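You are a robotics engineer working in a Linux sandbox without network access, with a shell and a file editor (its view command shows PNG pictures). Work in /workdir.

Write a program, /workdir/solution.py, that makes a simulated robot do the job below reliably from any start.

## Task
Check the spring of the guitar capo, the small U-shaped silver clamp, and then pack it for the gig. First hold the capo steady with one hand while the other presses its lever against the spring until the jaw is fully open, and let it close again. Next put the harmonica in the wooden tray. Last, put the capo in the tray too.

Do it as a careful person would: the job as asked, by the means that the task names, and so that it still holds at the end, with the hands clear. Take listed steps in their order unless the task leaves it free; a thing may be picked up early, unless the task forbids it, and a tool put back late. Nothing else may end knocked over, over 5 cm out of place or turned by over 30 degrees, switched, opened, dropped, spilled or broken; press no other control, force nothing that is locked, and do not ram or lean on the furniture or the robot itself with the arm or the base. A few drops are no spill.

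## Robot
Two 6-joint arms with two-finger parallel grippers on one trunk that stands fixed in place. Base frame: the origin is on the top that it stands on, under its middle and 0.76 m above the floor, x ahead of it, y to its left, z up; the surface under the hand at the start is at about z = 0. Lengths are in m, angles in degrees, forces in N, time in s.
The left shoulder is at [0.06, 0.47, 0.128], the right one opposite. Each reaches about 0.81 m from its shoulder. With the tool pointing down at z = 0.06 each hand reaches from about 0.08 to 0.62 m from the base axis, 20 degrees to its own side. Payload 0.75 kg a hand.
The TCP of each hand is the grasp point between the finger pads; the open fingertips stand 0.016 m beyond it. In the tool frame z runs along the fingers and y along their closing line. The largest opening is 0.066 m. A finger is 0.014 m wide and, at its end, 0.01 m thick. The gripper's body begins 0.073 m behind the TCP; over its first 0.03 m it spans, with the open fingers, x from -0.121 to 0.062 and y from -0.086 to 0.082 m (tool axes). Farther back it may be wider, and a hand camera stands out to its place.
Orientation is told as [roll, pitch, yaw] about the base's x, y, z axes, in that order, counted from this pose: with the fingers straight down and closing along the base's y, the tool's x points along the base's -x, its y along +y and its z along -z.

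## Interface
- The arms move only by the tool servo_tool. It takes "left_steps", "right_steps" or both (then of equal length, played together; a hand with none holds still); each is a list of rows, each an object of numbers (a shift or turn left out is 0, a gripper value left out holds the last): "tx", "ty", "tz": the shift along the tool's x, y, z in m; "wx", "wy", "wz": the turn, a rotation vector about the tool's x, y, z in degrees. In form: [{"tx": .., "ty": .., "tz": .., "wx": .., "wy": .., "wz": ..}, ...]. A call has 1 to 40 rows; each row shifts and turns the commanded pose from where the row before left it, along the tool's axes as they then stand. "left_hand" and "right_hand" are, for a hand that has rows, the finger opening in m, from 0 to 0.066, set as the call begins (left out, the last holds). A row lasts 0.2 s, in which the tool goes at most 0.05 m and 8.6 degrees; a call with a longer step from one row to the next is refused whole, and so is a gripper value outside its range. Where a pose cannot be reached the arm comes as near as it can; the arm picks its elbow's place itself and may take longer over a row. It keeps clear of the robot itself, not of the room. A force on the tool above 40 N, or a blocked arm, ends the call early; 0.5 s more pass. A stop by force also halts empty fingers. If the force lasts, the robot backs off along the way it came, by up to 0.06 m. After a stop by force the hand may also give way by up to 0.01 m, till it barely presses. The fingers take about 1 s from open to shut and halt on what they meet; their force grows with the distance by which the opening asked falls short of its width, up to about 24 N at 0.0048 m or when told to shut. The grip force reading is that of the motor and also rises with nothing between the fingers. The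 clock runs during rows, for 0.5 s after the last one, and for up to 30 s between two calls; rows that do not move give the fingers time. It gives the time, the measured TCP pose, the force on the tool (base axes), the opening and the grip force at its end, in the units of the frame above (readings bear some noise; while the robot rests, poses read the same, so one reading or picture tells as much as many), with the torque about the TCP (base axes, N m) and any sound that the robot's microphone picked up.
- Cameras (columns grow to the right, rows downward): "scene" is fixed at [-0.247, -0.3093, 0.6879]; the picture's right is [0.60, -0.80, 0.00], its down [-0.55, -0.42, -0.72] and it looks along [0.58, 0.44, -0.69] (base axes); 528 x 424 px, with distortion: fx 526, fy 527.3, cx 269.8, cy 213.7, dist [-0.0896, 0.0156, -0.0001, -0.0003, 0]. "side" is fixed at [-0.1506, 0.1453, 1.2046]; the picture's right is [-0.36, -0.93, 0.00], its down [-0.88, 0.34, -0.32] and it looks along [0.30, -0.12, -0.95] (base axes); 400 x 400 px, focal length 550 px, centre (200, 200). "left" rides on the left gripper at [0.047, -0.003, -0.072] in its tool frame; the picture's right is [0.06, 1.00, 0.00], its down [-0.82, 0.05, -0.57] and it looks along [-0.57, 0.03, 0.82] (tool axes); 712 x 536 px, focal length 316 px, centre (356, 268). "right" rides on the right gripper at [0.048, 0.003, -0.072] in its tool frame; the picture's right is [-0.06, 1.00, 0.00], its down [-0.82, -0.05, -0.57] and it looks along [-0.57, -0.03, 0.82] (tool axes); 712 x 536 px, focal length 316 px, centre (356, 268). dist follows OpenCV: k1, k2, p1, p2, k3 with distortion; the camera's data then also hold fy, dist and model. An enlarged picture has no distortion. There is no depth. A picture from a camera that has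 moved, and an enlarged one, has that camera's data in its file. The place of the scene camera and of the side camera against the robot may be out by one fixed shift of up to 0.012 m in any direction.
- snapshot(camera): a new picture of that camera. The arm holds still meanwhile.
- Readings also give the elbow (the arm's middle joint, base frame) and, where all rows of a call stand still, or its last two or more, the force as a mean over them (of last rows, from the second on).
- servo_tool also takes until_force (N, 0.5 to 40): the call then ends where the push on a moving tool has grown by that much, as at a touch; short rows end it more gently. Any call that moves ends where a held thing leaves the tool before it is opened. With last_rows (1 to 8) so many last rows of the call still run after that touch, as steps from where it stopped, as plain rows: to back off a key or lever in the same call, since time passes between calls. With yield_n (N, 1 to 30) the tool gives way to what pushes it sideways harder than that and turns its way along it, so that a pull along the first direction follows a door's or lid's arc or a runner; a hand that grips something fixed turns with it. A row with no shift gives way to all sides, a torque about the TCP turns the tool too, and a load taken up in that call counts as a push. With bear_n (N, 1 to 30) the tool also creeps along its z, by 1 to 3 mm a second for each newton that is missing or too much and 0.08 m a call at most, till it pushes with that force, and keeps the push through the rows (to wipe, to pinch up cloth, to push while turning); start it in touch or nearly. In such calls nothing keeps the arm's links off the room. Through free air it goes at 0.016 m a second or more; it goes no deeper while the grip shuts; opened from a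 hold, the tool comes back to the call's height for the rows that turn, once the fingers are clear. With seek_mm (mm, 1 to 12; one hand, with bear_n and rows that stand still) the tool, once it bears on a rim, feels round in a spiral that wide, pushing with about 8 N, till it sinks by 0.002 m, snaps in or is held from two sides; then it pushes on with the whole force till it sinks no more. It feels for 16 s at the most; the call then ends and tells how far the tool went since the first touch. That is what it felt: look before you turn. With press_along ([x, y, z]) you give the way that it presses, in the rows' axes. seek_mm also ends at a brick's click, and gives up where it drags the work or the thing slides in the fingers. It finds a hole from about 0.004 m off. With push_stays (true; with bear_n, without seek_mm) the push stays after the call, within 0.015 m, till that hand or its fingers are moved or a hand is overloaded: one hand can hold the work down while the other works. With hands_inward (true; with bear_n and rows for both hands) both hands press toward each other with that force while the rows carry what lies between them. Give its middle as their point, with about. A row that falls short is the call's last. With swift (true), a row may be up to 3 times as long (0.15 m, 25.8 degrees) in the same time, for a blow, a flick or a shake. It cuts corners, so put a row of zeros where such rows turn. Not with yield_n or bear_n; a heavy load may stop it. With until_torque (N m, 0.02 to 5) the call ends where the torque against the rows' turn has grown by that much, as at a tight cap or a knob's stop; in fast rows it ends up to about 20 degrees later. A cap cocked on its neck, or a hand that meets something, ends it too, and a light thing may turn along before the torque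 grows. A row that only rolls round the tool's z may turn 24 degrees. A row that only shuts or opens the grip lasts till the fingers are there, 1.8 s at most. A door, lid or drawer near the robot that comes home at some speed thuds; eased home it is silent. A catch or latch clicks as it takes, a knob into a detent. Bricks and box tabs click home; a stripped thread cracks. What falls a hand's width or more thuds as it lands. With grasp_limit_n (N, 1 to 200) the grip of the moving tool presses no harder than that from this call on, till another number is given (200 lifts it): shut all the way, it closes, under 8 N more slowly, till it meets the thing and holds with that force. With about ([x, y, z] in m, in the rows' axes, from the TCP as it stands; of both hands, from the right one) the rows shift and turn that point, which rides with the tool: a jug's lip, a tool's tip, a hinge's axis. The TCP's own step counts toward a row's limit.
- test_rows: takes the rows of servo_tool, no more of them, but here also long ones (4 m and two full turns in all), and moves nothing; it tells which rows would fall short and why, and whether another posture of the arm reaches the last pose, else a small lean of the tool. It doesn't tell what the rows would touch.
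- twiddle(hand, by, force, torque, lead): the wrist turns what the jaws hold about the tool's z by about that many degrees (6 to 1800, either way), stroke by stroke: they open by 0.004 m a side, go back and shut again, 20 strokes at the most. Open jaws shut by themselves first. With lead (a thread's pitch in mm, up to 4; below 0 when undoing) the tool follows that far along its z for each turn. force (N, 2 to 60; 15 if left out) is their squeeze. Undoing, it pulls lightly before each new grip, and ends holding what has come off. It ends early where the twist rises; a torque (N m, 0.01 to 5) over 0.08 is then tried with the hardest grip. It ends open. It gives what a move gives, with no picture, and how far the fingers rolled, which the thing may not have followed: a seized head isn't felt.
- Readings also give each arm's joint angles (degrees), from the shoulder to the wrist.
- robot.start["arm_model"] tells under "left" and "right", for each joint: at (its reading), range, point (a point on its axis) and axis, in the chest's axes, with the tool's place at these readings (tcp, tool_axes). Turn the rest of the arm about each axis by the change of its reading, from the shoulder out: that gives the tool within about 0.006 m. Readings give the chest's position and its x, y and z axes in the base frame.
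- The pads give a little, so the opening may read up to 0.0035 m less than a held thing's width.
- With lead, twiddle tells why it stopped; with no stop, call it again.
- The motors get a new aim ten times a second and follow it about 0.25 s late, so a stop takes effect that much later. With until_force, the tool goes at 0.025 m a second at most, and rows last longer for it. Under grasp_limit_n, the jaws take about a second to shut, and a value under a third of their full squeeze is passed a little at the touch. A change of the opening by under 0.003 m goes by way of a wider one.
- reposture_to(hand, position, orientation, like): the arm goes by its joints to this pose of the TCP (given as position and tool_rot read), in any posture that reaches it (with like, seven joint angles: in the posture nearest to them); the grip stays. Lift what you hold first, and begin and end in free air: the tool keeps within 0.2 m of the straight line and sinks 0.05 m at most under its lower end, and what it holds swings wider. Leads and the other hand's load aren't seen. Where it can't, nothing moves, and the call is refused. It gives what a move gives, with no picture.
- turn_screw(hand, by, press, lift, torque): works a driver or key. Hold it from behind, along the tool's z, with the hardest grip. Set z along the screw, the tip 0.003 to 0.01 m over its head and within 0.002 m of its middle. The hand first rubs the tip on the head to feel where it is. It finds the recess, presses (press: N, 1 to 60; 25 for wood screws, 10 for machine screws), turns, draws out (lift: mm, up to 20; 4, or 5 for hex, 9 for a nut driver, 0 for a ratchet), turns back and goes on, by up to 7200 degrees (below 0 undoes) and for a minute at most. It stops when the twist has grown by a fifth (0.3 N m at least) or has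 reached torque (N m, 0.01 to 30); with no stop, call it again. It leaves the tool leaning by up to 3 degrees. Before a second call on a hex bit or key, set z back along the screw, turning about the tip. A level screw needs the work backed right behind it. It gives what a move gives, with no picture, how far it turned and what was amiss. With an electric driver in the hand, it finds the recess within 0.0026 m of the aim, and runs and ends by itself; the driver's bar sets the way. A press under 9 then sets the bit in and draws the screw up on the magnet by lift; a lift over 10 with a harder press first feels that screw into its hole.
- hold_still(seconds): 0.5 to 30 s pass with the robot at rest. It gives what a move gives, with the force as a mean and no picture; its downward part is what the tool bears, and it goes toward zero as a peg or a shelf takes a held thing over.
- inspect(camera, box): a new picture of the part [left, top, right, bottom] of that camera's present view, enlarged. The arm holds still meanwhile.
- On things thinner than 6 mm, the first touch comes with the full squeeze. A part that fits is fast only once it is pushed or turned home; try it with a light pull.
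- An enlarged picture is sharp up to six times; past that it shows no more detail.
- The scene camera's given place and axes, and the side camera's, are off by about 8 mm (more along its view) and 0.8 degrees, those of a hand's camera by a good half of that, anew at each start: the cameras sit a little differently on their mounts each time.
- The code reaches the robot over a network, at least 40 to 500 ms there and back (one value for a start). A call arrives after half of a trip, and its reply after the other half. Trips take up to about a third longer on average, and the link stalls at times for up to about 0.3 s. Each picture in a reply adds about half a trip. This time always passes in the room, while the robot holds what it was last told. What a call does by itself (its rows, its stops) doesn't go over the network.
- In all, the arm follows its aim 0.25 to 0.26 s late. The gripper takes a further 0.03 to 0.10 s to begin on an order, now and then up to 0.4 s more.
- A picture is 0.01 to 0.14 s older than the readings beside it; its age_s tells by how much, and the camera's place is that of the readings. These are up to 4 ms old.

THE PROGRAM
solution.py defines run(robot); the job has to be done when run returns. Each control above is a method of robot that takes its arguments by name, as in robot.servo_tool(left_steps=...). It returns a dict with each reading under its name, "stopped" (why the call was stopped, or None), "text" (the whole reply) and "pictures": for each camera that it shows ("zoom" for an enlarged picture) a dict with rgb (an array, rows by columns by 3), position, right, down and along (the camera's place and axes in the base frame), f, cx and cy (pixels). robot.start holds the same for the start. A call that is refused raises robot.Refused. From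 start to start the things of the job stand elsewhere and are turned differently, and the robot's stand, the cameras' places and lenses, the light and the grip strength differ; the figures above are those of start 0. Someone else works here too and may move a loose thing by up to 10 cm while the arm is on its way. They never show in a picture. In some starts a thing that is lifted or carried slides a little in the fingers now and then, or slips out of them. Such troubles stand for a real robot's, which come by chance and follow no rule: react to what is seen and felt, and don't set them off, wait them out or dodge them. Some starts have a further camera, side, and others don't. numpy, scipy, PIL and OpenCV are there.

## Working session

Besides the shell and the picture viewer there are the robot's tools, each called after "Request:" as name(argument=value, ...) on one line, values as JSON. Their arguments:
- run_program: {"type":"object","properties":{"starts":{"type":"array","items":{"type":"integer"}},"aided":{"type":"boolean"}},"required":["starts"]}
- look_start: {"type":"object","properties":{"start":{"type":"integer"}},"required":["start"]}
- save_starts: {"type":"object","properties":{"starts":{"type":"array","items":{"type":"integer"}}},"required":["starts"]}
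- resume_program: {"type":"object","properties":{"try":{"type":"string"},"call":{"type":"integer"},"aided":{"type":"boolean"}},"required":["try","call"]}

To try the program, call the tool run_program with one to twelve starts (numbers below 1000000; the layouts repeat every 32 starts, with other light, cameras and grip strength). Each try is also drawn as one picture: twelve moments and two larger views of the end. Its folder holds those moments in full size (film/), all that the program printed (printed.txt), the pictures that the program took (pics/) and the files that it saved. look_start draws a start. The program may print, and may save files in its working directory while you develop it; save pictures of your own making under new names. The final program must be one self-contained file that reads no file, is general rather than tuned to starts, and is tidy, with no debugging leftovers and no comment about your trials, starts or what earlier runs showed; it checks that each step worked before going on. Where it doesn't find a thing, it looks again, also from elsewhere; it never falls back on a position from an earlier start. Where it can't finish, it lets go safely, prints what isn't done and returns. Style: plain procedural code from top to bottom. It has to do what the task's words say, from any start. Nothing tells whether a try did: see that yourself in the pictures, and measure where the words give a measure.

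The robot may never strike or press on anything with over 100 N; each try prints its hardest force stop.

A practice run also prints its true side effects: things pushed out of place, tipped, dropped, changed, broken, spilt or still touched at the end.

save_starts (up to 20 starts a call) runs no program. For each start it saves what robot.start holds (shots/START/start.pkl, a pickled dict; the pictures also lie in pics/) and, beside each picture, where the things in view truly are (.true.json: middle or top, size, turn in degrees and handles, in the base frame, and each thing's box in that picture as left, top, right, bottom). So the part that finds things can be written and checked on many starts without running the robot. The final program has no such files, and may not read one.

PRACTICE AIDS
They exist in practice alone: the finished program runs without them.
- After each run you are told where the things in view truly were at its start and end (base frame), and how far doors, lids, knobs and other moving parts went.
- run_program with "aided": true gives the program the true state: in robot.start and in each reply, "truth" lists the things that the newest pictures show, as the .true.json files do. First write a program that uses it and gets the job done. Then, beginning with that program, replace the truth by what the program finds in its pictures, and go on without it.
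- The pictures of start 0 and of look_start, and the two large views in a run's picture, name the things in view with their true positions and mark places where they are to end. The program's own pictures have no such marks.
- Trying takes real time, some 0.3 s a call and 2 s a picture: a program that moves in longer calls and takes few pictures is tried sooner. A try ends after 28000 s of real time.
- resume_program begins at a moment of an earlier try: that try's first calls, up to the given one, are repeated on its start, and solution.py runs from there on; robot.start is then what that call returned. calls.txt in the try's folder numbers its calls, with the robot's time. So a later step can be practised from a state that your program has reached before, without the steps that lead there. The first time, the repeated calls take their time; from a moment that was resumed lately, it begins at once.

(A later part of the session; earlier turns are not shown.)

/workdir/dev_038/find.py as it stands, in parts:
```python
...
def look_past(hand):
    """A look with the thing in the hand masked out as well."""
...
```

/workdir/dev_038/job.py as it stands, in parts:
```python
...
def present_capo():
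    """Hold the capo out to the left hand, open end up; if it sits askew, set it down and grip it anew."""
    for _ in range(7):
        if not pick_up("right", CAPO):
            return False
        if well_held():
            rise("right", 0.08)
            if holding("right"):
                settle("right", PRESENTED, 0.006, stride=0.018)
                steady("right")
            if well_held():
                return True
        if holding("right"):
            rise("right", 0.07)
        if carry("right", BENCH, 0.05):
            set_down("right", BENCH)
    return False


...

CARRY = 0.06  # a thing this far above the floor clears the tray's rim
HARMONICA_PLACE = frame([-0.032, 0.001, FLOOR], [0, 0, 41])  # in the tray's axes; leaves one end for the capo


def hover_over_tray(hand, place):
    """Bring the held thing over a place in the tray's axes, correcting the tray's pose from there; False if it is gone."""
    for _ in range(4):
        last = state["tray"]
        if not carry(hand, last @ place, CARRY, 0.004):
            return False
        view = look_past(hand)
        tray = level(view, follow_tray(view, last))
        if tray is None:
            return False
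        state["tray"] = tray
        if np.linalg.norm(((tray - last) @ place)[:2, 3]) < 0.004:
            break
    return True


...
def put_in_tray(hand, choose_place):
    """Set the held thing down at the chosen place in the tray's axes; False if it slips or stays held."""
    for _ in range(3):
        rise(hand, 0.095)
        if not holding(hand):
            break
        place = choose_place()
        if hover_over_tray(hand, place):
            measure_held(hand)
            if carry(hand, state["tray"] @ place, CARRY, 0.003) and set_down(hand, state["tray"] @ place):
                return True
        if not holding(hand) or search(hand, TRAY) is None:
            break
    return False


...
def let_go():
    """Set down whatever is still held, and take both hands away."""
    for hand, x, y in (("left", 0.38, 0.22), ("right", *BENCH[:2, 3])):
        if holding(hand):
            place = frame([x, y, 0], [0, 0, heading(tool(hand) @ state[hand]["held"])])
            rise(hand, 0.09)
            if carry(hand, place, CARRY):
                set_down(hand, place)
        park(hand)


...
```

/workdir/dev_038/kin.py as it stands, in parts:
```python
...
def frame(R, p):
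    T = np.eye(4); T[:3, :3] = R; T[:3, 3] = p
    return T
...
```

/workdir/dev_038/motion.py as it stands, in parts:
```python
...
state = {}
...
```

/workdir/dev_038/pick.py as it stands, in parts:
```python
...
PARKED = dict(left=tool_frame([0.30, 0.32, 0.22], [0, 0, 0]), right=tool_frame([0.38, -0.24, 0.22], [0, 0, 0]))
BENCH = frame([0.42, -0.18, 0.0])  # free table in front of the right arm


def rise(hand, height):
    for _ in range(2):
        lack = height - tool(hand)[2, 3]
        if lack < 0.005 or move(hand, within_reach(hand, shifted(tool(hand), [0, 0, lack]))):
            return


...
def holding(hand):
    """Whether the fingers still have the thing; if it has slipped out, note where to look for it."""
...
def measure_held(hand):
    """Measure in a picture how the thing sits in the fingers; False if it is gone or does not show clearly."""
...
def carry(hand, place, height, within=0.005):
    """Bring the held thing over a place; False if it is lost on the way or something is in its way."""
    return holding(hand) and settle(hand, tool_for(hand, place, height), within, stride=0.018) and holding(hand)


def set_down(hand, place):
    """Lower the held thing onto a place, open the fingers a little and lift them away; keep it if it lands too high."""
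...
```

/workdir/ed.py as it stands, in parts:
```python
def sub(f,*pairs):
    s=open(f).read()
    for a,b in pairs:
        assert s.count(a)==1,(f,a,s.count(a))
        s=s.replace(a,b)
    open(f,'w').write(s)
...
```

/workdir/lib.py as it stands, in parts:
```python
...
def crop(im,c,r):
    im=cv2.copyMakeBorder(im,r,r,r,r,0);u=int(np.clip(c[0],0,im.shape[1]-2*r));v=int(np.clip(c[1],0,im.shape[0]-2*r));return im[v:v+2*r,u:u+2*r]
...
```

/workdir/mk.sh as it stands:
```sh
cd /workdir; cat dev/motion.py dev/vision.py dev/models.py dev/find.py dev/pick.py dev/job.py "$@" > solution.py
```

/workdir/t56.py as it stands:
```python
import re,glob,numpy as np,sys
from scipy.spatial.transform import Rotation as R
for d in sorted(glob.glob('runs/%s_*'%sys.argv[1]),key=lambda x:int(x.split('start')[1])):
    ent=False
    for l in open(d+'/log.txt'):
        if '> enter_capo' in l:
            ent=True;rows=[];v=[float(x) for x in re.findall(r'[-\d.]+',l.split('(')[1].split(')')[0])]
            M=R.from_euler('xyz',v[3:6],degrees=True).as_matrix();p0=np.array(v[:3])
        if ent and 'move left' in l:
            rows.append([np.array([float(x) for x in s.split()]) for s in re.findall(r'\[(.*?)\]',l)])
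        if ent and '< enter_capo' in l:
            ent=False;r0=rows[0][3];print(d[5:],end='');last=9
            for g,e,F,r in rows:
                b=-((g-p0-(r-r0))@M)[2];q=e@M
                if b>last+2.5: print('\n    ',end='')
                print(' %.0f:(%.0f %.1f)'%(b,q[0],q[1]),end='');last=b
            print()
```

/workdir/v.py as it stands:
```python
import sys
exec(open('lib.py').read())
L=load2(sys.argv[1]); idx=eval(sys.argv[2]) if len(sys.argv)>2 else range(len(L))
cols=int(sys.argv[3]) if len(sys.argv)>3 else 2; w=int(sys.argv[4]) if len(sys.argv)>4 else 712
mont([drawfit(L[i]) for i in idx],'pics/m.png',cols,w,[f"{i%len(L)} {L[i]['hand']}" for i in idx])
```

View /workdir/runs/038_start2/film.png

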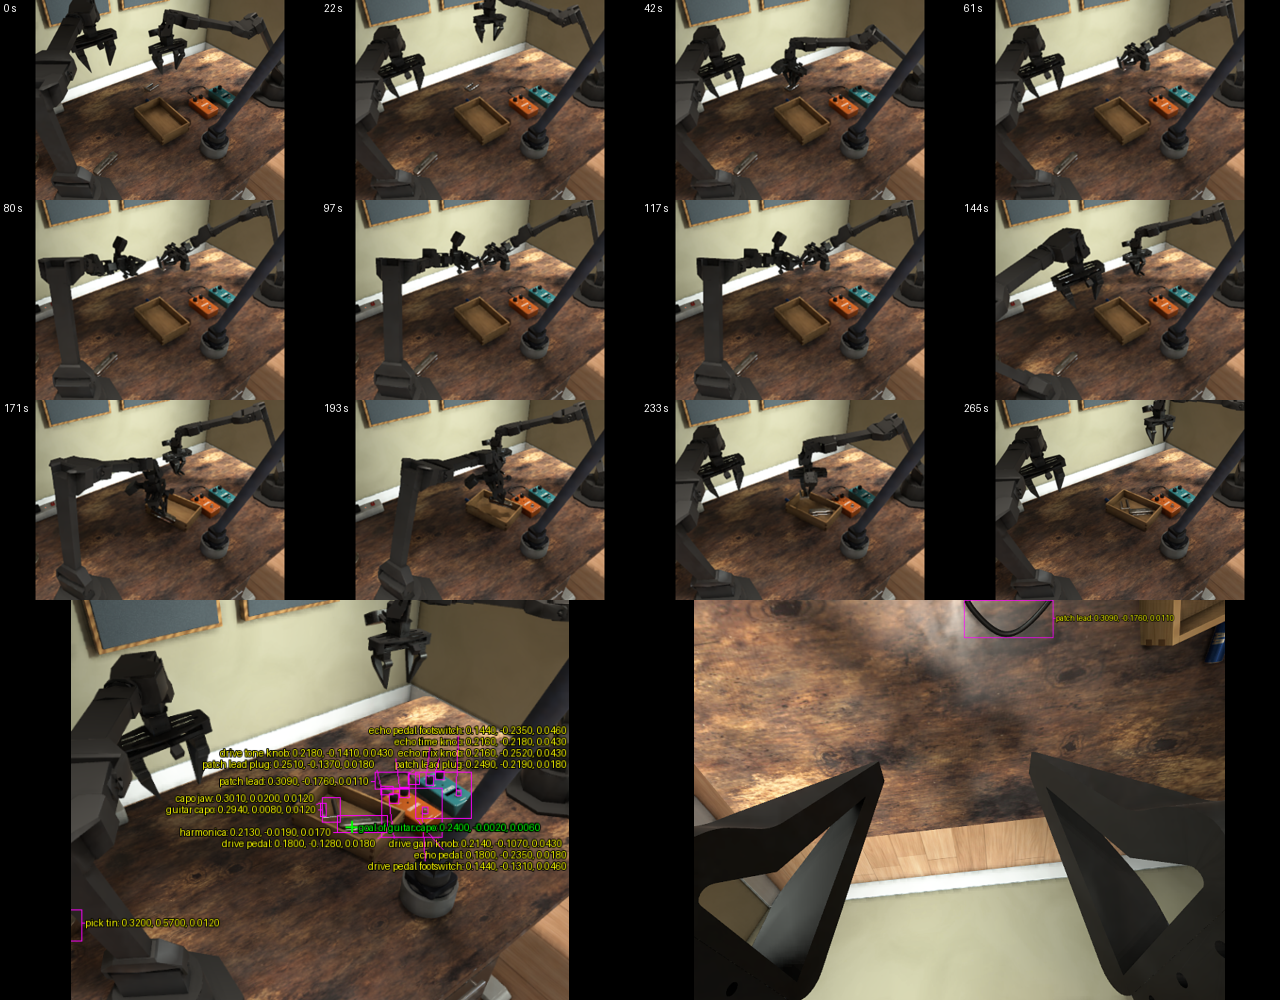

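```bash
cd /workdir && python -c "
from PIL import Image
a=Image.open('runs/038_start2/film/08_171s.png'); print(a.size)
a.crop((150,80,450,320)).resize((1200,960),Image.LANCZOS).save('pics/a.png')
" && python v.py runs/038_start2 "[19,20,21,25]" 2 640
```

```text
(640, 400)
```

View /workdir/pics/a.png

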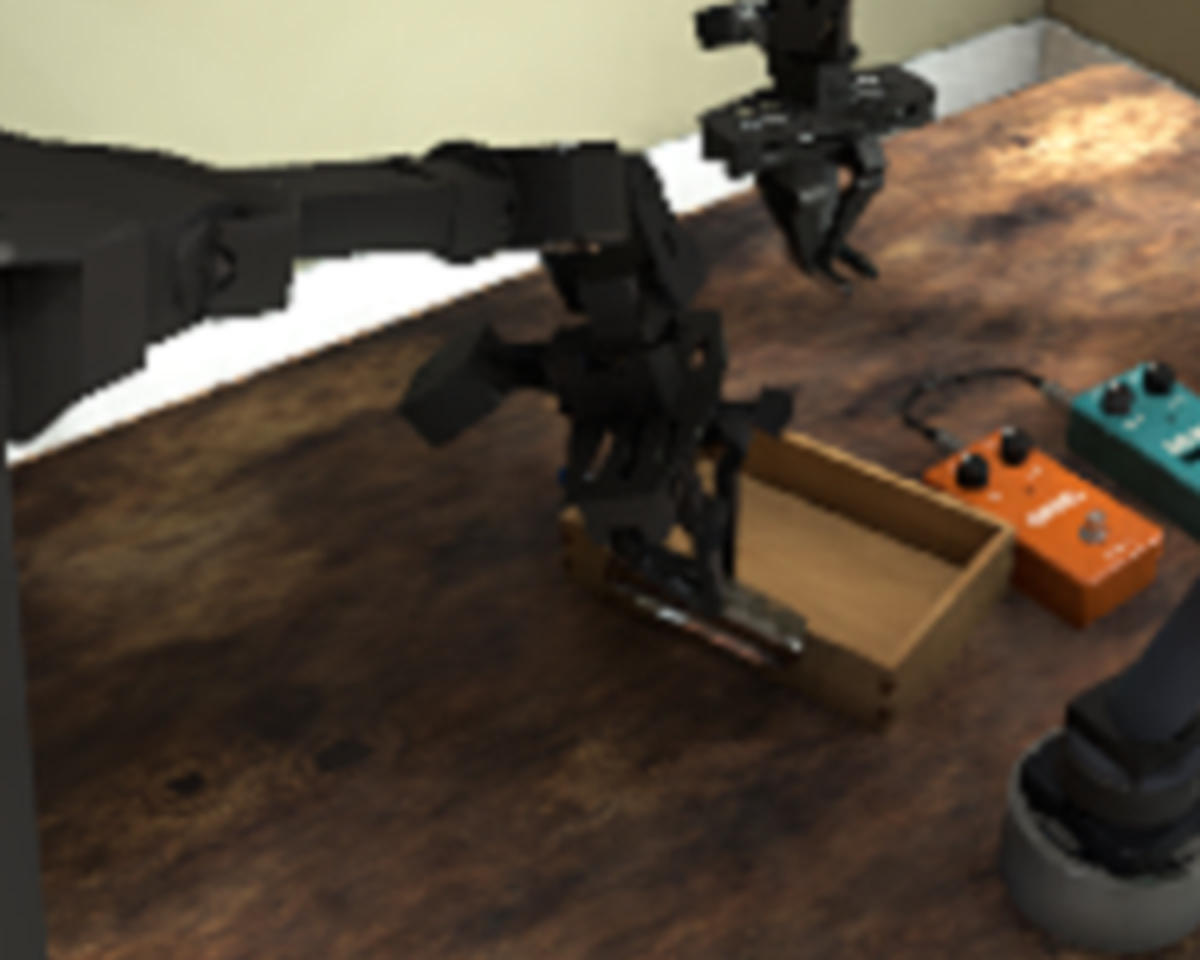

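View /workdir/pics/m.png

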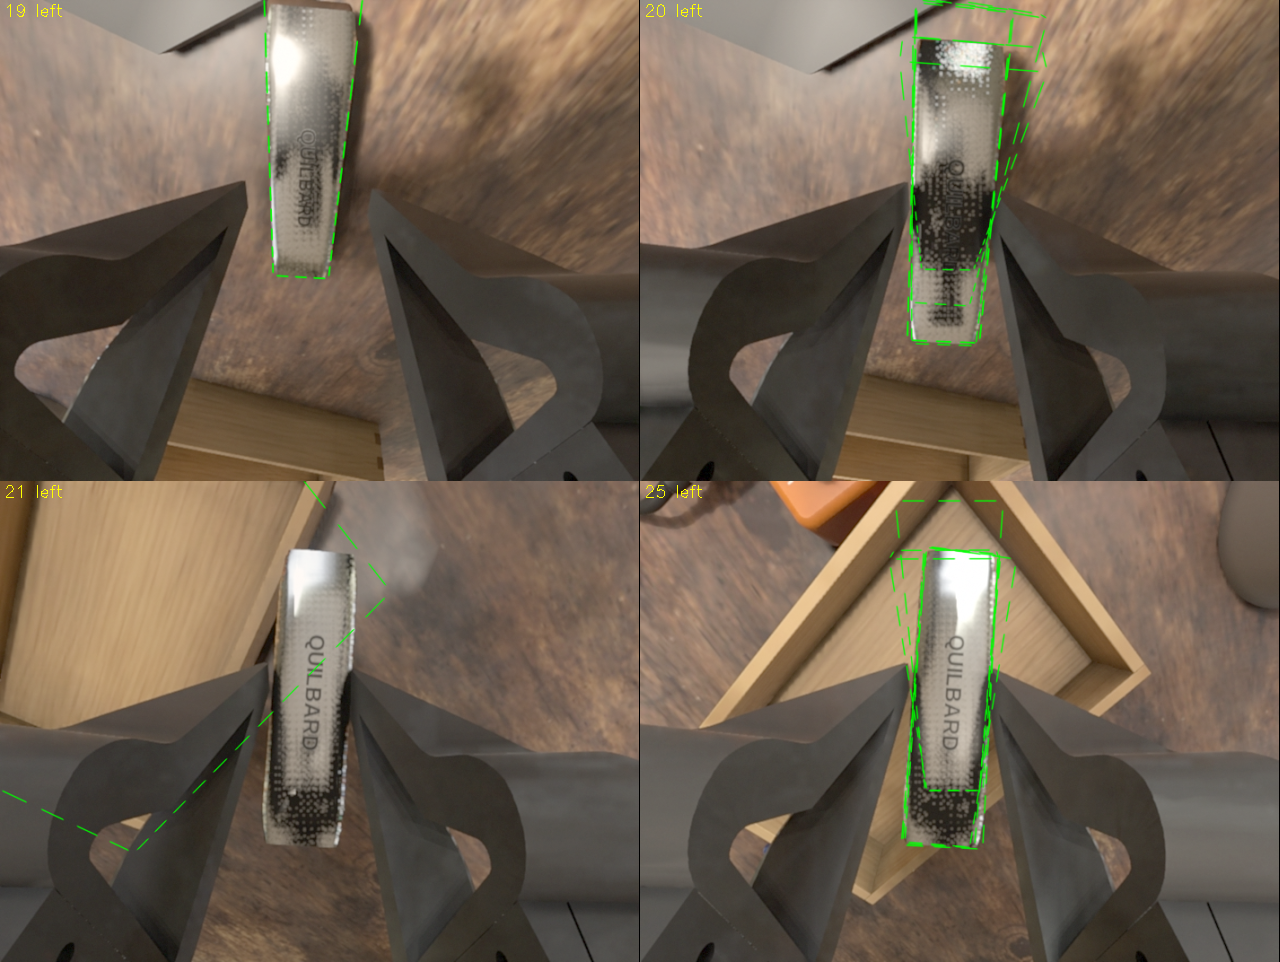

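```bash
cd /workdir && for d in runs/03[5-8]_start*; do echo -n "$d: "; grep -A7 "> measure_held left" $d/log.txt | grep "< measure_held" | sed 's/.*held (//; s/)//' | awk '{printf "[x %s z %s tilt %s] ", $1,$3,$6}'; echo; done; sed -n '/> pack left/,$p' runs/038_start14/log.txt | grep -v "FIT.*harmonica\|FIT.*capo" | cut -c1-170 | head -120
```

```text
runs/035_start12: [x -2.2 z 25.0 tilt 0.5] [x -2.8 z 25.3 tilt 1.0] [x -3.5 z 25.8 tilt 1.1] 
runs/035_start22: [x 4.0 z 24.7 tilt -1.3] [x 5.5 z 25.3 tilt -0.7] [x 4.6 z 26.2 tilt -2.3] 
runs/035_start25: [x 1.6 z 23.6 tilt 1.0] [x 1.5 z 24.9 tilt 1.6] [x 2.1 z 28.2 tilt -0.4] 
runs/035_start26: [x -2.5 z 26.6 tilt -0.0] [x -2.6 z 26.5 tilt -0.1] [x -2.8 z 26.6 tilt 0.3] 
runs/035_start27: [x -2.6 z 25.5 tilt 1.8] [x -2.2 z 25.4 tilt 1.9] [x -2.2 z 25.6 tilt 1.3] 
runs/035_start28: [x 4.2 z 23.6 tilt -2.5] [x 4.1 z 23.2 tilt -2.2] [x 4.5 z 23.4 tilt -1.9] 
runs/035_start29: [x 4.2 z 24.8 tilt -3.4] [x 4.8 z 25.1 tilt -2.7] [x 4.5 z 24.9 tilt -2.8] 
runs/035_start30: [x -4.0 z 23.6 tilt -0.3] [x -3.7 z 23.6 tilt 0.3] [x -3.8 z 23.5 tilt 0.4] 
runs/035_start31: [x -4.2 z 25.6 tilt 1.6] [x -1.6 z 25.9 tilt 2.4] [x -2.8 z 29.6 tilt -0.1] 
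runs/035_start6: [x 4.4 z 26.7 tilt -1.9] [x 3.2 z 27.8 tilt -1.8] [x 5.6 z 31.5 tilt -4.2] 
runs/036_start26: [x -3.3 z 24.1 tilt -0.2] [x -3.3 z 24.1 tilt 0.2] 
runs/036_start27: [x -3.2 z 29.3 tilt 2.4] [x -2.7 z 29.4 tilt 1.4] 
runs/036_start31: 
runs/036_start38: [x -2.9 z 22.8 tilt -0.1] [x -3.0 z 22.8 tilt 0.1] 
runs/036_start6: [x 5.5 z 24.3 tilt -2.1] [x 5.8 z 24.4 tilt -1.4] 
runs/036_start63: [x -2.9 z 27.1 tilt 1.0] [x -3.7 z 27.2 tilt 1.4] 
runs/037_start12: [x -1.8 z 24.7 tilt 0.5] [x -2.0 z 24.8 tilt 1.0] 
runs/037_start20: [x -3.0 z 25.2 tilt -0.9] [x -1.9 z 26.9 tilt -0.5] 
runs/037_start27: [x -5.3 z 26.4 tilt 1.8] [x -4.9 z 27.4 tilt 1.0] 
runs/037_start31: [x -4.7 z 23.7 tilt -0.1] [x -2.3 z 25.8 tilt 1.8] [x -2.5 z 30.5 tilt -0.3] 
runs/037_start38: [x 3.8 z 23.6 tilt -0.3] [x 3.8 z 23.5 tilt -0.3] 
runs/037_start6: [x -4.3 z 24.0 tilt -2.1] [x -4.8 z 25.0 tilt -1.6] 
runs/038_start14: [x -0.4 z 26.5 tilt 0.3] [x 1.4 z 27.6 tilt 0.2] 
runs/038_start2: [x 0.5 z 24.7 tilt -12.6] [x -4.0 z 28.1 tilt -31.3] 
runs/038_start27: [x -2.7 z 24.5 tilt 2.0] [x -2.7 z 25.2 tilt 0.9] 
runs/038_start38: [x -3.4 z 27.0 tilt 0.7] [x -3.5 z 26.9 tilt 0.8] 
runs/038_start70: [x -5.2 z 24.8 tilt -1.6] [x -5.4 z 26.2 tilt -2.1] 
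runs/038_start8: [x -4.8 z 24.0 tilt -1.1] [x -4.4 z 23.6 tilt -0.1] 
 206.5  > pack left harmonica ..
 206.5   > pick_up left harmonica
 206.5    > search left harmonica
 212.7     move left [180 250 230] err [-0.2  0.5  2.8] 0.7 F [ 2 -8  4] open 0.0662 R 
 216.2     move left [ 80 250 230] err [1.8 1.5 1.8] 0.4 F [  3 -10   4] open 0.0662 R 
 220.4     move left [300 250 230] err [-1.3 -2.5 -8.6] 1.3 F [-10   7  -7] open 0.0662 R 
 224.2     move left [180  80 230] err [-2.4  3.4 -2.3] 0.6 F [-3 15 -8] open 0.0662 R 
 228.2     move left [370 100 230] err [ 1.  -0.8  2.1] 0.4 F [-12  12  -7] open 0.0662 R 
 234.1     move left [210 400 230] err [-2.9 -1.3  1.9] 2.0 F [ 7 -6  5] open 0.0662 R 
 239.2     move left [182 240 230] err [ 3.5  2.8 -6.7] 1.4 F [-4  9 -5] open 0.0662 R 
 239.2    < search (106.2 291.5 0.0 | 0.0 0.0 135.6)
 239.2    > choose_grip left harmonica
 239.2    < choose_grip (-3.6 0.0 24.5 | 180.0 0.0 -0.0)
 239.2    > come_down left harmonica (-3.6 0.0 24.5 | 180.0 0.0 -0.0)
 246.2     fingers left 0.0500 0.0498 0.0
 246.2     move left [109 289 117] err [ 0.3 -1.5  4.6] 1.2 F [ 3 -8  4] open 0.0498 R 
 247.8     move left [109 289 117] err [-1.5  0.7 -3. ] 0.9 F [ 0 -1  6] open 0.0498 R 
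 250.7     move left [113 282  69] err [ 0.3 -1.9  0.3] 0.2 F [-1 -2  7] open 0.0498 R 
 253.3     fingers left 0.0420 0.0421 0.1
 253.3     move left [112 279  43] err [ 0.1 -0.6 -0.1] 0.4 F [ 1 -2  5] open 0.0421 R 
 255.9     move left [108 282  26] err [0.1 0.9 0.7] 0.3 F [ 2 -1  6] open 0.0421 R 
 255.9    < come_down True
 258.4    fingers left 0.0000 0.0273 33.3
 260.7    move left [107 283  56] err [-0.6 -0.8  1.6] 0.5 F [  2   0 -11] open 0.0273 R 
 260.7    > measure_held left
 260.7    < measure_held True held (-0.4 -1.5 26.5 | -179.4 0.3 -0.5)
 260.7   < pick_up True
 260.7   > put_in_tray left ..
 263.4    move left [107 282  95] err [ 0.3  1.2 -0.6] 0.0 F [ -1  -2 -10] open 0.0273 R 
 263.4    > hover_over_tray left (-32.0 1.0 6.0 | 0.0 0.0 -139.0)
 269.0     move left [146  90  93] err [-0.   0.  -5.9] 1.2 F [-4 13 -3] open 0.0273 R 
 270.7     move left [146  90  93] err [ 0.5 -1.2  1.8] 0.4 F [  2 -16  -1] open 0.0272 R 
 270.7     > follow_tray view (179.0 88.4 0.0 | 0.0 0.0 1.5)
 270.7      FIT 30 tray (180.0 90.6 -0.1 | 0.7 -1.0 0.7) jaw -0.0 m 1.00 s 0.31 TRUE [0.17, 0.08, 0.023] 0.0 -0.0
 270.7     < follow_tray (180.3 90.8 -1.1 | 0.6 -1.0 0.8)
 270.7    < hover_over_tray True
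 270.7    > measure_held left
 270.7    < measure_held True held (1.4 -0.1 27.6 | 179.9 0.2 0.1)
 273.8    move left [145  89  93] err [ 0.3  0.4 -0.1] 0.3 F [-1  6  1] open 0.0272 R 
 273.8    > set_down left (146.4 90.2 5.3 | 0.0 0.0 -138.2)
 276.0     move left [145  89  42] err [-0.2  0.2 -0.6] 0.5 F [ 1 -2  5] open 0.0272 R 
 280.4     TOUCH left [145.1  89.6  41.3] [ 0.3 -0.8 -7.2] [ 0. -2.  7.] 0.0272 None
 282.9     fingers left 0.0362 0.0361 0.1
 285.4     move left [145  90 120] err [-0.5  2.9 -1.9] 0.1 F [ 0 -1 -8] open 0.0361 R 
 285.4    < set_down True
 285.4   < put_in_tray True
 285.4   > seen_in_tray left harmonica
 292.9    fingers left 0.0660 0.0659 0.0
 292.9    move left [178 120 210] err [ 2.8 -1.   0.9] 0.6 F [-1  0 -8] open 0.0659 R 
 292.9    FIT 32 tray (180.8 94.5 -2.0 | 2.0 -0.7 1.3) jaw -0.0 m 0.91 s 0.89 TRUE [0.17, 0.08, 0.023] 0.0 -0.0
 292.9   < seen_in_tray (-35.6 -1.6 6.0 | 0.0 0.0 40.8)
 292.9  < pack (-35.6 -1.6 6.0 | 0.0 0.0 40.8)
 299.7  move left [300 320 220] err [-1.8 -1.5  2.5] 0.7 F [ 5 -4  0] open 0.0659 R 
 299.7  > pack right capo ..
 299.7   > pick_up right capo
 299.7   < pick_up True
 299.7   > put_in_tray right ..
 301.7    move right [ 433 -164   95] err [-2.2 -2.3 -3.8] 0.5 F [ -1  -2 -10] open 0.0092 R 
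 301.7    > capo_place
 301.7    < capo_place (48.0 -8.0 6.0 | 0.0 0.0 134.0)
 301.7    > hover_over_tray right (48.0 -8.0 6.0 | 0.0 0.0 134.0)
 309.6     move right [207  78  84] err [ 4.1 -0.7 -0.5] 1.1 F [ -7 -32  -6] open 0.0092 R 
 311.2     move right [207  78  84] err [-0.3  1.6 -1.7] 0.5 F [ 8 31  3] open 0.0092 R 
 311.2     > follow_tray view (178.6 87.9 0.0 | 0.0 0.0 1.3)
 311.2      FIT 33 tray (175.4 64.4 2.0 | -2.0 1.9 3.6) jaw 0.0 m 1.00 s 0.17 TRUE [0.17, 0.08, 0.023] 0.0 -0.0
 311.2     < follow_tray (175.1 64.5 1.6 | -2.0 1.9 3.5)
 313.9     move right [206  60  84] err [-2.3  1.1 -3.6] 0.6 F [ 8 34  1] open 0.0092 R 
 315.6     move right [206  60  84] err [ 0.   0.1 -0.4] 0.2 F [ 9 32  1] open 0.0092 R 
 315.6     > follow_tray view (177.1 66.9 0.0 | 0.0 0.0 3.5)
 315.6      FIT 34 tray (174.0 64.5 0.9 | -1.5 1.9 3.6) jaw -0.0 m 1.00 s 0.28 TRUE [0.17, 0.08, 0.023] 0.0 -0.0
 315.6     < follow_tray (174.0 64.6 0.0 | -1.5 1.9 3.7)
 315.6    < hover_over_tray True
 315.6    > measure_held right
 315.6    < measure_held True held (12.2 13.3 20.1 | 177.7 -4.0 179.9)
 319.2    move right [207  60  86] err [ 0.8 -1.2  6.4] 0.8 F [ -8 -25  -6] open 0.0092 R 
 320.9    move right [207  60  86] err [ 0.3 -1.3  0.7] 0.4 F [ -7 -27  -4] open 0.0092 R 
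 320.9    > set_down right (224.7 61.6 5.7 | 0.0 0.0 137.7)
 323.2     move right [207  60  35] err [-0.2  1.7 -0.4] 0.4 F [1 4 5] open 0.0092 R 
 327.6     TOUCH right [206.5  61.6  34.4] [ 0.1  0.9 -7.9] [ 0. -0.  8.] 0.0092 None
 330.0     fingers right 0.0182 0.0176 0.2
 332.5     move right [206  61 120] err [-1.1 -0.8 -9. ] 1.3 F [ 0 -2 -9] open 0.0176 R 
 332.5    < set_down True
 332.5   < put_in_tray True
 332.5   > seen_in_tray right capo
 334.2    move right [205  60 120] err [ 0.5  1.4 -0.3] 0.3 F [10 35  6] open 0.0176 R 
 337.8    fingers right 0.0660 0.0662 0.0
 337.8    move right [176  36 210] err [-1.4 -1.   1.9] 0.2 F [ 1  7 -5] open 0.0662 R 
 337.8    FIT 36 tray (169.9 57.6 1.1 | 1.7 -1.3 -177.9) jaw -0.0 m 0.91 s 0.89 TRUE [0.168, 0.077, 0.023] -2.0 -0.0
 337.8   < seen_in_tray (49.0 -6.7 6.0 | 0.0 0.0 133.8)
 337.8  < pack (49.0 -6.7 6.0 | 0.0 0.0 133.8)
 337.8  > let_go
 341.8   move left [300 320 220] err [ 1.  -0.3 -4.6] 0.8 F [0 0 5] open 0.0659 R 
 347.2   move right [ 380 -240  220] err [ 3.2 -1.8  2.5] 1.6 F [9 7 6] open 0.0662 R 
 347.2  < let_go None
 347.2  END real 434 s cal 0.9415995589596766 0.9782827416340347
```

```bash
cd /workdir && python pe.py 038; python t56.py 038
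```

```text
038_start2 [-1.4>1.0 x1 b-0.5 g0.5] True
038_start8 [1.3>0.8 x-0 b-0.1 g0.9] True
038_start14 [0.0>-0.5 x-1 b11.1 g5.0] [-3.0>-0.4 x-1 b11.4 g3.1] [0.4>2.2 x1 b-0.7 g0.8] True
038_start27 [-1.5>-0.5 x-1 b7.3 g2.9] [-1.9>-2.0 x1 b13.1 g2.4] [1.3>-0.4 x-1 b8.1 g2.7] [1.0>0.0 x0 b9.4 g3.3] False
038_start27 [1.5>1.5 x1 b13.7 g4.6] [-2.3>-2.1 x1 b10.2 g6.2] [0.5>0.1 x-1 b-0.1 g0.4] True
038_start38 [-0.1>0.5 x2 b-0.0 g0.2] True
038_start70 [0.0>-1.9 x1 b10.1 g5.2] [-0.8>-0.8 x1 b7.0 g3.0] [0.7>1.4 x0 b0.9 g1.1] True
038_start2
     28:(3 1.6) 28:(-1 -0.1) 24:(-2 -1.0) 21:(1 0.1) 19:(-0 -1.2) 15:(-1 0.6) 12:(-2 0.3) 9:(2 -0.0) 6:(-0 0.3) 3:(1 0.3) -0:(1 0.4)
038_start8
     28:(-2 -0.0) 28:(-1 -0.4) 24:(3 -1.4) 21:(-1 -0.6) 18:(-1 1.2) 15:(0 -0.5) 12:(1 -0.0) 10:(1 0.7) 6:(-0 0.3) 3:(-0 0.6) -0:(0 0.3)
038_start14
     28:(0 -0.0) 28:(0 -0.0) 24:(1 -0.3) 21:(-0 1.1) 18:(1 -0.3) 15:(2 2.4) 12:(-1 -0.8) 10:(-1 0.0) 8:(-2 2.9)
     26:(-0 -2.0)
     28:(1 -0.6) 24:(0 -1.3) 21:(1 -0.1) 18:(0 -1.8) 15:(0 -0.9) 12:(-1 0.7) 11:(-1 3.4)
     27:(3 -1.8) 28:(-1 -0.6) 23:(0 -0.2) 21:(-0 -0.7) 18:(2 -0.3) 15:(0 -0.7) 12:(-1 0.3) 9:(1 1.0) 6:(0 0.7) 3:(0 0.6) -0:(0 1.1)
038_start27
     28:(-0 -0.7) 28:(-2 -0.2) 24:(0 -0.4) 21:(-0 0.5) 18:(2 -1.4) 15:(0 0.7) 13:(0 0.7) 9:(-0 0.1) 6:(-1 0.5)
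     25:(2 0.1)
     28:(-0 0.2) 24:(-2 -1.2) 21:(1 0.9) 18:(-0 -0.5) 15:(1 -1.6) 13:(-0 0.4)
     28:(1 -1.7) 28:(-1 1.2) 24:(1 0.1) 21:(-1 0.7) 18:(-0 0.2) 15:(1 -0.6) 12:(1 -0.4) 9:(0 -0.7) 7:(-1 -0.1)
     25:(0 0.3)
     28:(-1 -0.8) 24:(0 -0.5) 21:(1 -0.9) 18:(-1 0.8) 16:(1 1.6) 13:(1 1.9) 11:(0 1.2)
038_start27
     28:(3 0.7) 28:(-2 -0.3) 24:(-1 -0.5) 21:(1 -0.1) 18:(-1 -0.1) 15:(-1 0.1) 13:(1 -0.0) 11:(1 3.1)
     27:(4 -4.8) 27:(-2 1.2) 24:(-2 -0.2) 21:(-0 -0.8) 18:(0 -1.0) 15:(-1 0.2) 12:(1 -0.1) 11:(0 1.6) 8:(-0 3.5)
     26:(1 -4.4) 28:(1 0.4) 24:(-1 -0.6) 22:(-0 0.6) 18:(1 -0.0) 15:(-0 -0.7) 12:(1 -0.8) 9:(-1 -0.2) 6:(0 -0.4) 3:(1 -0.6) 0:(-1 -0.4)
038_start38
     28:(-4 -0.3) 28:(-0 1.1) 24:(-0 -1.5) 21:(1 0.1) 18:(1 -0.4) 15:(-1 -0.7) 12:(0 0.8) 9:(1 0.6) 6:(2 0.3) 3:(2 0.5) -0:(2 0.5) -0:(1 0.1)
038_start70
     28:(-1 1.9) 28:(1 -0.9) 24:(0 -0.8) 21:(-3 -0.6) 18:(2 0.2) 15:(-0 -0.6) 12:(1 -1.7) 10:(1 0.2) 8:(0 0.8)
     26:(5 1.2) 28:(0 -0.7) 24:(-3 -1.5) 21:(-3 -0.4) 18:(1 -0.3) 15:(0 0.1) 12:(1 0.3) 9:(3 0.7) 6:(2 1.2) 4:(1 2.1)
     26:(1 -2.8) 28:(-2 -0.7) 24:(-3 -1.5) 21:(-1 -0.5) 18:(-0 -0.2) 15:(1 0.0) 12:(2 0.5) 9:(-1 0.5) 6:(-0 0.4) 3:(1 0.5) 1:(1 1.2)
```

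```bash
cd /workdir && sed -n '/> pack left/,$p' runs/038_start14/log.txt | grep "FIT.*harmonica" | cut -c1-170 | head -24; for d in runs/03[5-8]_start*; do echo -n "$d: "; sed -n '/> search left harmonica/,/< search/p' $d/log.txt | grep FIT | sed 's/.* m \([0-9.]*\) s \([0-9.]*\).*/\1/' | tr '\n' ' '; echo; done; python v.py runs/038_start14 "[19,20,21,24,25,26]" 3 520
```

```text
 212.7     FIT 19 harmonica (208.8 165.6 -3.9 | -0.8 0.0 1.1) jaw -0.0 m 0.74 s 1.00 TRUE [0.099, 0.277, 0.011] 134.0 -0.0
 216.2     FIT 20 harmonica (115.1 288.8 7.7 | -1.1 0.2 134.9) jaw 0.0 m 0.75 s 1.00 TRUE [0.099, 0.277, 0.011] 134.0 -0.0
 220.4     FIT 21 harmonica (290.9 119.5 -3.3 | -0.8 -0.2 91.4) jaw 0.0 m 0.49 s 1.00 TRUE [0.099, 0.277, 0.011] 134.0 -0.0
 224.2     FIT 22 harmonica (191.5 -136.3 5.4 | 0.1 -0.9 88.5) jaw 0.0 m 0.70 s 0.96 TRUE [0.099, 0.277, 0.011] 134.0 -0.0
 228.2     FIT 23 harmonica (461.1 -178.6 -0.4 | 0.4 -0.8 157.9) jaw 0.0 m 0.65 s 0.62 TRUE [0.099, 0.277, 0.011] 134.0 -0.0
 234.1     FIT 24 harmonica (245.3 590.6 -1.2 | 0.1 0.2 75.0) jaw -0.0 m 0.41 s 1.00 TRUE [0.099, 0.277, 0.011] 134.0 -0.0
 239.2     FIT 25 harmonica (106.7 292.5 5.8 | -0.5 -0.5 135.6) jaw -0.0 m 0.83 s 0.76 TRUE [0.099, 0.277, 0.011] 134.0 -0.0
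 247.8     FIT 26 harmonica (110.6 285.4 3.5 | -0.1 0.4 134.2) jaw -0.0 m 0.84 s 1.00 TRUE [0.099, 0.277, 0.011] 134.0 -0.0
 247.8     FIT 26 harmonica (110.5 285.6 3.7 | -0.1 0.0 134.3) jaw -0.0 m 0.79 s 1.00 TRUE [0.099, 0.277, 0.011] 134.0 -0.0
 250.7     FIT 27 harmonica (107.8 284.2 1.2 | -0.7 -3.9 134.2) jaw 0.0 m 0.94 s 1.00 TRUE [0.099, 0.277, 0.011] 134.0 -0.0
 250.7     FIT 27 harmonica (108.4 283.2 2.6 | -0.1 -0.3 133.9) jaw -0.0 m 0.81 s 1.00 TRUE [0.099, 0.277, 0.011] 134.0 -0.0
 253.3     FIT 28 harmonica (104.9 284.6 1.9 | -0.2 -0.8 134.0) jaw 0.0 m 0.96 s 0.82 TRUE [0.099, 0.277, 0.011] 134.0 -0.0
 253.3     FIT 28 harmonica (104.9 284.6 1.8 | -0.2 -0.6 134.0) jaw -0.0 m 0.96 s 0.82 TRUE [0.099, 0.277, 0.011] 134.0 -0.0
 260.7     FIT 29 harmonica (105.4 281.4 31.0 | -0.4 0.1 134.4) jaw -0.0 m 0.99 s 0.82 TRUE [0.098, 0.276, 0.042] 134.0 -0.0
 260.7     FIT 29 harmonica (103.5 283.1 31.5 | -0.5 2.3 134.0) jaw -0.0 m 0.99 s 0.64 TRUE [0.098, 0.276, 0.042] 134.0 -0.0
 260.7     FIT 29 harmonica (105.7 280.9 31.9 | -0.3 -2.7 134.7) jaw -0.0 m 0.91 s 0.76 TRUE [0.098, 0.276, 0.042] 134.0 -0.0
 260.7     FIT 29 harmonica (107.6 280.8 35.4 | -0.9 20.2 133.3) jaw -0.0 m 0.74 s 0.79 TRUE [0.098, 0.276, 0.042] 134.0 -0.0
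 260.7     FIT 29 harmonica (102.5 284.8 35.8 | 0.2 -16.6 132.9) jaw -0.0 m 0.68 s 0.76 TRUE [0.098, 0.276, 0.042] 134.0 -0.0
 270.7     FIT 31 harmonica (148.1 89.3 66.7 | 0.9 -0.1 -137.9) jaw 0.0 m 1.00 s 0.86 TRUE [0.138, 0.083, 0.079] -138.0 -0.0
 270.7     FIT 31 harmonica (148.0 89.6 66.6 | 0.2 0.4 -137.9) jaw -0.0 m 1.00 s 0.86 TRUE [0.138, 0.083, 0.079] -138.0 -0.0
 270.7     FIT 31 harmonica (147.7 89.0 67.5 | 0.9 -1.5 -137.6) jaw -0.0 m 1.00 s 0.82 TRUE [0.138, 0.083, 0.079] -138.0 -0.0
 270.7     FIT 31 harmonica (149.3 91.3 64.9 | 1.3 20.7 -138.6) jaw -0.0 m 0.81 s 0.89 TRUE [0.138, 0.083, 0.079] -138.0 -0.0
 270.7     FIT 31 harmonica (144.3 86.8 64.2 | 0.7 -12.6 -135.5) jaw -0.0 m 0.75 s 0.86 TRUE [0.138, 0.083, 0.079] -138.0 -0.0
 292.9    FIT 32 harmonica (141.8 83.0 -29.7 | -0.1 -0.6 42.1) jaw 0.0 m 0.93 s 1.00 TRUE [0.138, 0.083, 0.017] -138.0 -0.0
runs/035_start12: 0.56 1.00 
runs/035_start22: 0.99 
runs/035_start25: 1.00 
runs/035_start26: 0.97 0.91 
runs/035_start27: 0.96 
runs/035_start28: 0.99 
runs/035_start29: 0.94 
runs/035_start30: 0.93 
runs/035_start31: 0.78 0.95 0.83 0.87 
runs/035_start6: 0.96 
runs/036_start26: 0.97 
runs/036_start27: 0.96 
runs/036_start31: 
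runs/036_start38: 1.00 
runs/036_start6: 0.97 
runs/036_start63: 0.94 
runs/037_start12: 0.51 1.00 
runs/037_start20: 0.99 
runs/037_start27: 0.96 
runs/037_start31: 0.91 0.72 0.76 0.94 
runs/037_start38: 1.00 
runs/037_start6: 0.96 
runs/038_start14: 0.74 0.75 0.49 0.70 0.65 0.41 0.83 
runs/038_start2: 0.93 
runs/038_start27: 0.96 
runs/038_start38: 1.00 0.54 0.49 1.00 
runs/038_start70: 0.97 
runs/038_start8: 0.95 
```

View /workdir/pics/m.png

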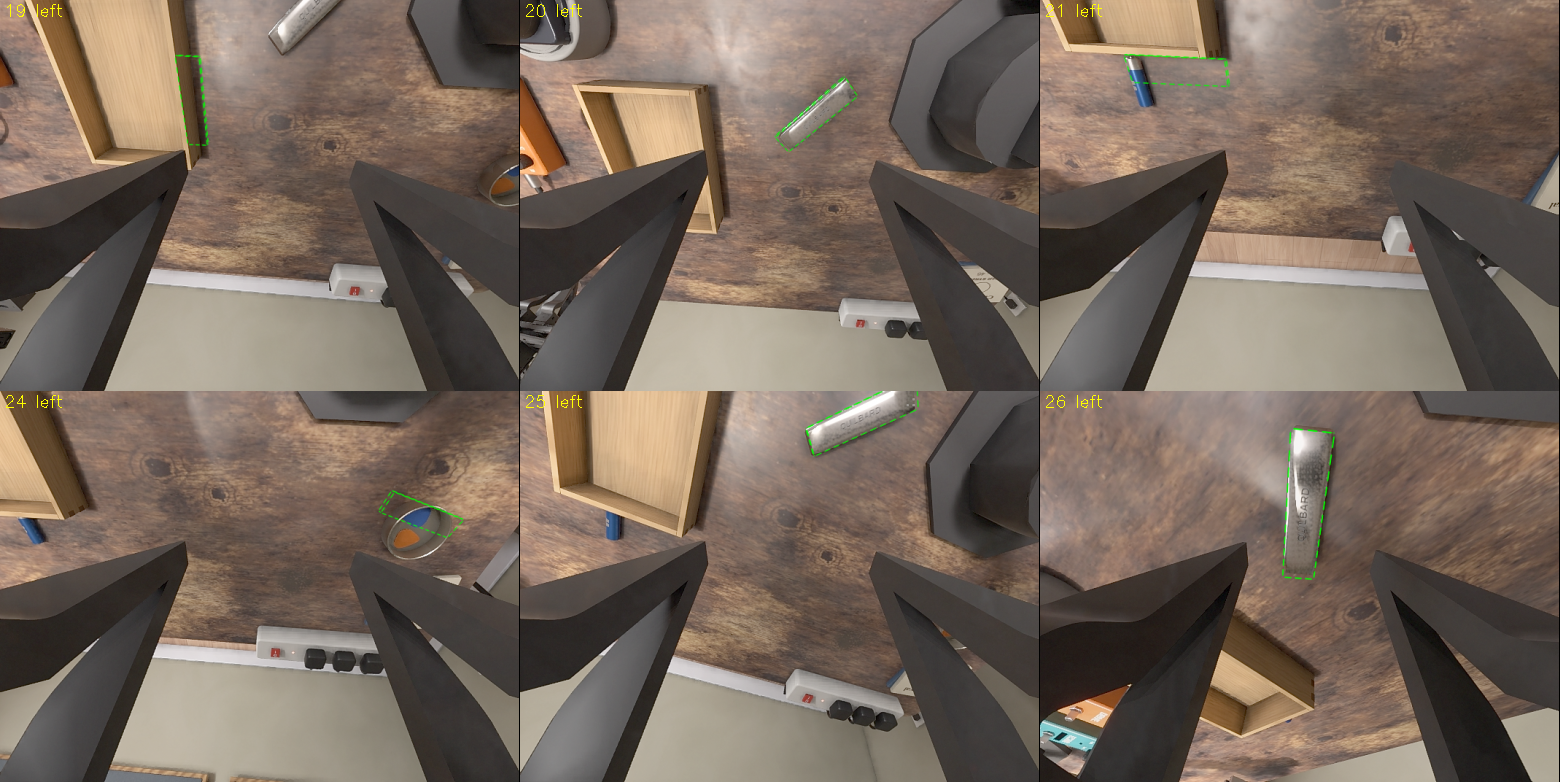

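```bash
cd /workdir && cat ed.py && python - <<'E'
from ed import *
sub('dev/job.py', '''CARRY = 0.06  # a thing this far above the floor clears the tray's rim
''', '''HOVER = 0.06  # a thing this far above the tray's floor is just clear of its rim
''')
sub('dev/pick.py', '''BENCH = frame([0.42, -0.18, 0.0])  # free table in front of the right arm
''', '''BENCH = frame([0.42, -0.18, 0.0])  # free table in front of the right arm
TRAVEL = 0.095  # a thing carried this high clears the tray and the pedals even if it tilts in the fingers
''')
sub('dev/job.py', '''def hover_over_tray(hand, place):''', '''def hover_over_tray(hand, place, height):''')
sub('dev/job.py', '''        if not carry(hand, last @ place, CARRY, 0.004):
            return False
        view = look_past(hand)
''', '''        if not carry(hand, last @ place, height, 0.004):
            return False
        measure_held(hand)
        view = look_past(hand)
''')
sub('dev/job.py', '''        rise(hand, 0.095)
        if not holding(hand):
            break
        place = choose_place()
        if hover_over_tray(hand, place):
            measure_held(hand)
            if carry(hand, state["tray"] @ place, CARRY, 0.003) and set_down(hand, state["tray"] @ place):
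                return True
''', '''        rise(hand, 0.13)
        if not holding(hand):
            break
        place = choose_place()
        if hover_over_tray(hand, place, TRAVEL) and hover_over_tray(hand, place, HOVER):
            if carry(hand, state["tray"] @ place, HOVER, 0.003) and set_down(hand, state["tray"] @ place):
                return True
''')
sub('dev/job.py', '''            rise(hand, 0.09)
            if carry(hand, place, CARRY):
''', '''            rise(hand, 0.13)
            if carry(hand, place, TRAVEL):
''')
sub('dev/job.py', '''            rise("right", 0.08)
''', '''            rise("right", 0.1)
''')
sub('dev/job.py', '''            rise("right", 0.07)
        if carry("right", BENCH, 0.05):
''', '''            rise("right", 0.11)
        if carry("right", BENCH, 0.07):
''')
E
grep -n "CARRY" dev/job.py dev/pick.py; sh mk.sh dev/dbg.py; python -c "import solution"
```

```text
def sub(f,*pairs):
    s=open(f).read()
    for a,b in pairs:
        assert s.count(a)==1,(f,a,s.count(a))
        s=s.replace(a,b)
    open(f,'w').write(s)
def between(f,a,b,new):
    s=open(f).read();i=s.index(a);j=s.index(b,i) if b else len(s);open(f,'w').write(s[:i]+new+s[j:])
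dev/job.py:150:CARRY = 0.06  # a thing this far above the floor clears the tray's rim
dev/job.py:158:        if not carry(hand, last @ place, CARRY, 0.004):
dev/job.py:201:            if carry(hand, state["tray"] @ place, CARRY, 0.003) and set_down(hand, state["tray"] @ place):
dev/job.py:256:            if carry(hand, place, CARRY):Traceback (most recent call last):
  File "<stdin>", line 2, in <module>
  File "/workdir/ed.py", line 3, in sub
    for a,b in pairs:
        ^^^
ValueError: too many values to unpack (expected 2)
```

```bash
cd /workdir && python - <<'E'
from ed import *
sub('dev/pick.py', ('''BENCH = frame([0.42, -0.18, 0.0])  # free table in front of the right arm
''', '''BENCH = frame([0.42, -0.18, 0.0])  # free table in front of the right arm
TRAVEL = 0.095  # a thing carried this high clears the tray and the pedals even if it tilts in the fingers
'''))
sub('dev/job.py', ('''CARRY = 0.06  # a thing this far above the floor clears the tray's rim
''', '''HOVER = 0.06  # a thing this far above the tray's floor is just clear of its rim
'''),
('''def hover_over_tray(hand, place):''', '''def hover_over_tray(hand, place, height):'''),
('''        if not carry(hand, last @ place, CARRY, 0.004):
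            return False
        view = look_past(hand)
''', '''        if not carry(hand, last @ place, height, 0.004):
            return False
        measure_held(hand)
        view = look_past(hand)
'''),
('''        rise(hand, 0.095)
        if not holding(hand):
            break
        place = choose_place()
        if hover_over_tray(hand, place):
            measure_held(hand)
            if carry(hand, state["tray"] @ place, CARRY, 0.003) and set_down(hand, state["tray"] @ place):
                return True
''', '''        rise(hand, 0.13)
        if not holding(hand):
            break
        place = choose_place()
        if hover_over_tray(hand, place, TRAVEL) and hover_over_tray(hand, place, HOVER):
            if carry(hand, state["tray"] @ place, HOVER, 0.003) and set_down(hand, state["tray"] @ place):
                return True
'''),
('''            rise(hand, 0.09)
            if carry(hand, place, CARRY):
''', '''            rise(hand, 0.13)
            if carry(hand, place, TRAVEL):
'''),
('''            rise("right", 0.08)
''', '''            rise("right", 0.1)
'''),
('''            rise("right", 0.07)
        if carry("right", BENCH, 0.05):
''', '''            rise("right", 0.11)
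        if carry("right", BENCH, 0.07):
'''))
E
grep -n "CARRY" dev/job.py dev/pick.py; sh mk.sh dev/dbg.py; python -c "import solution"
```

```text
(no output)
```

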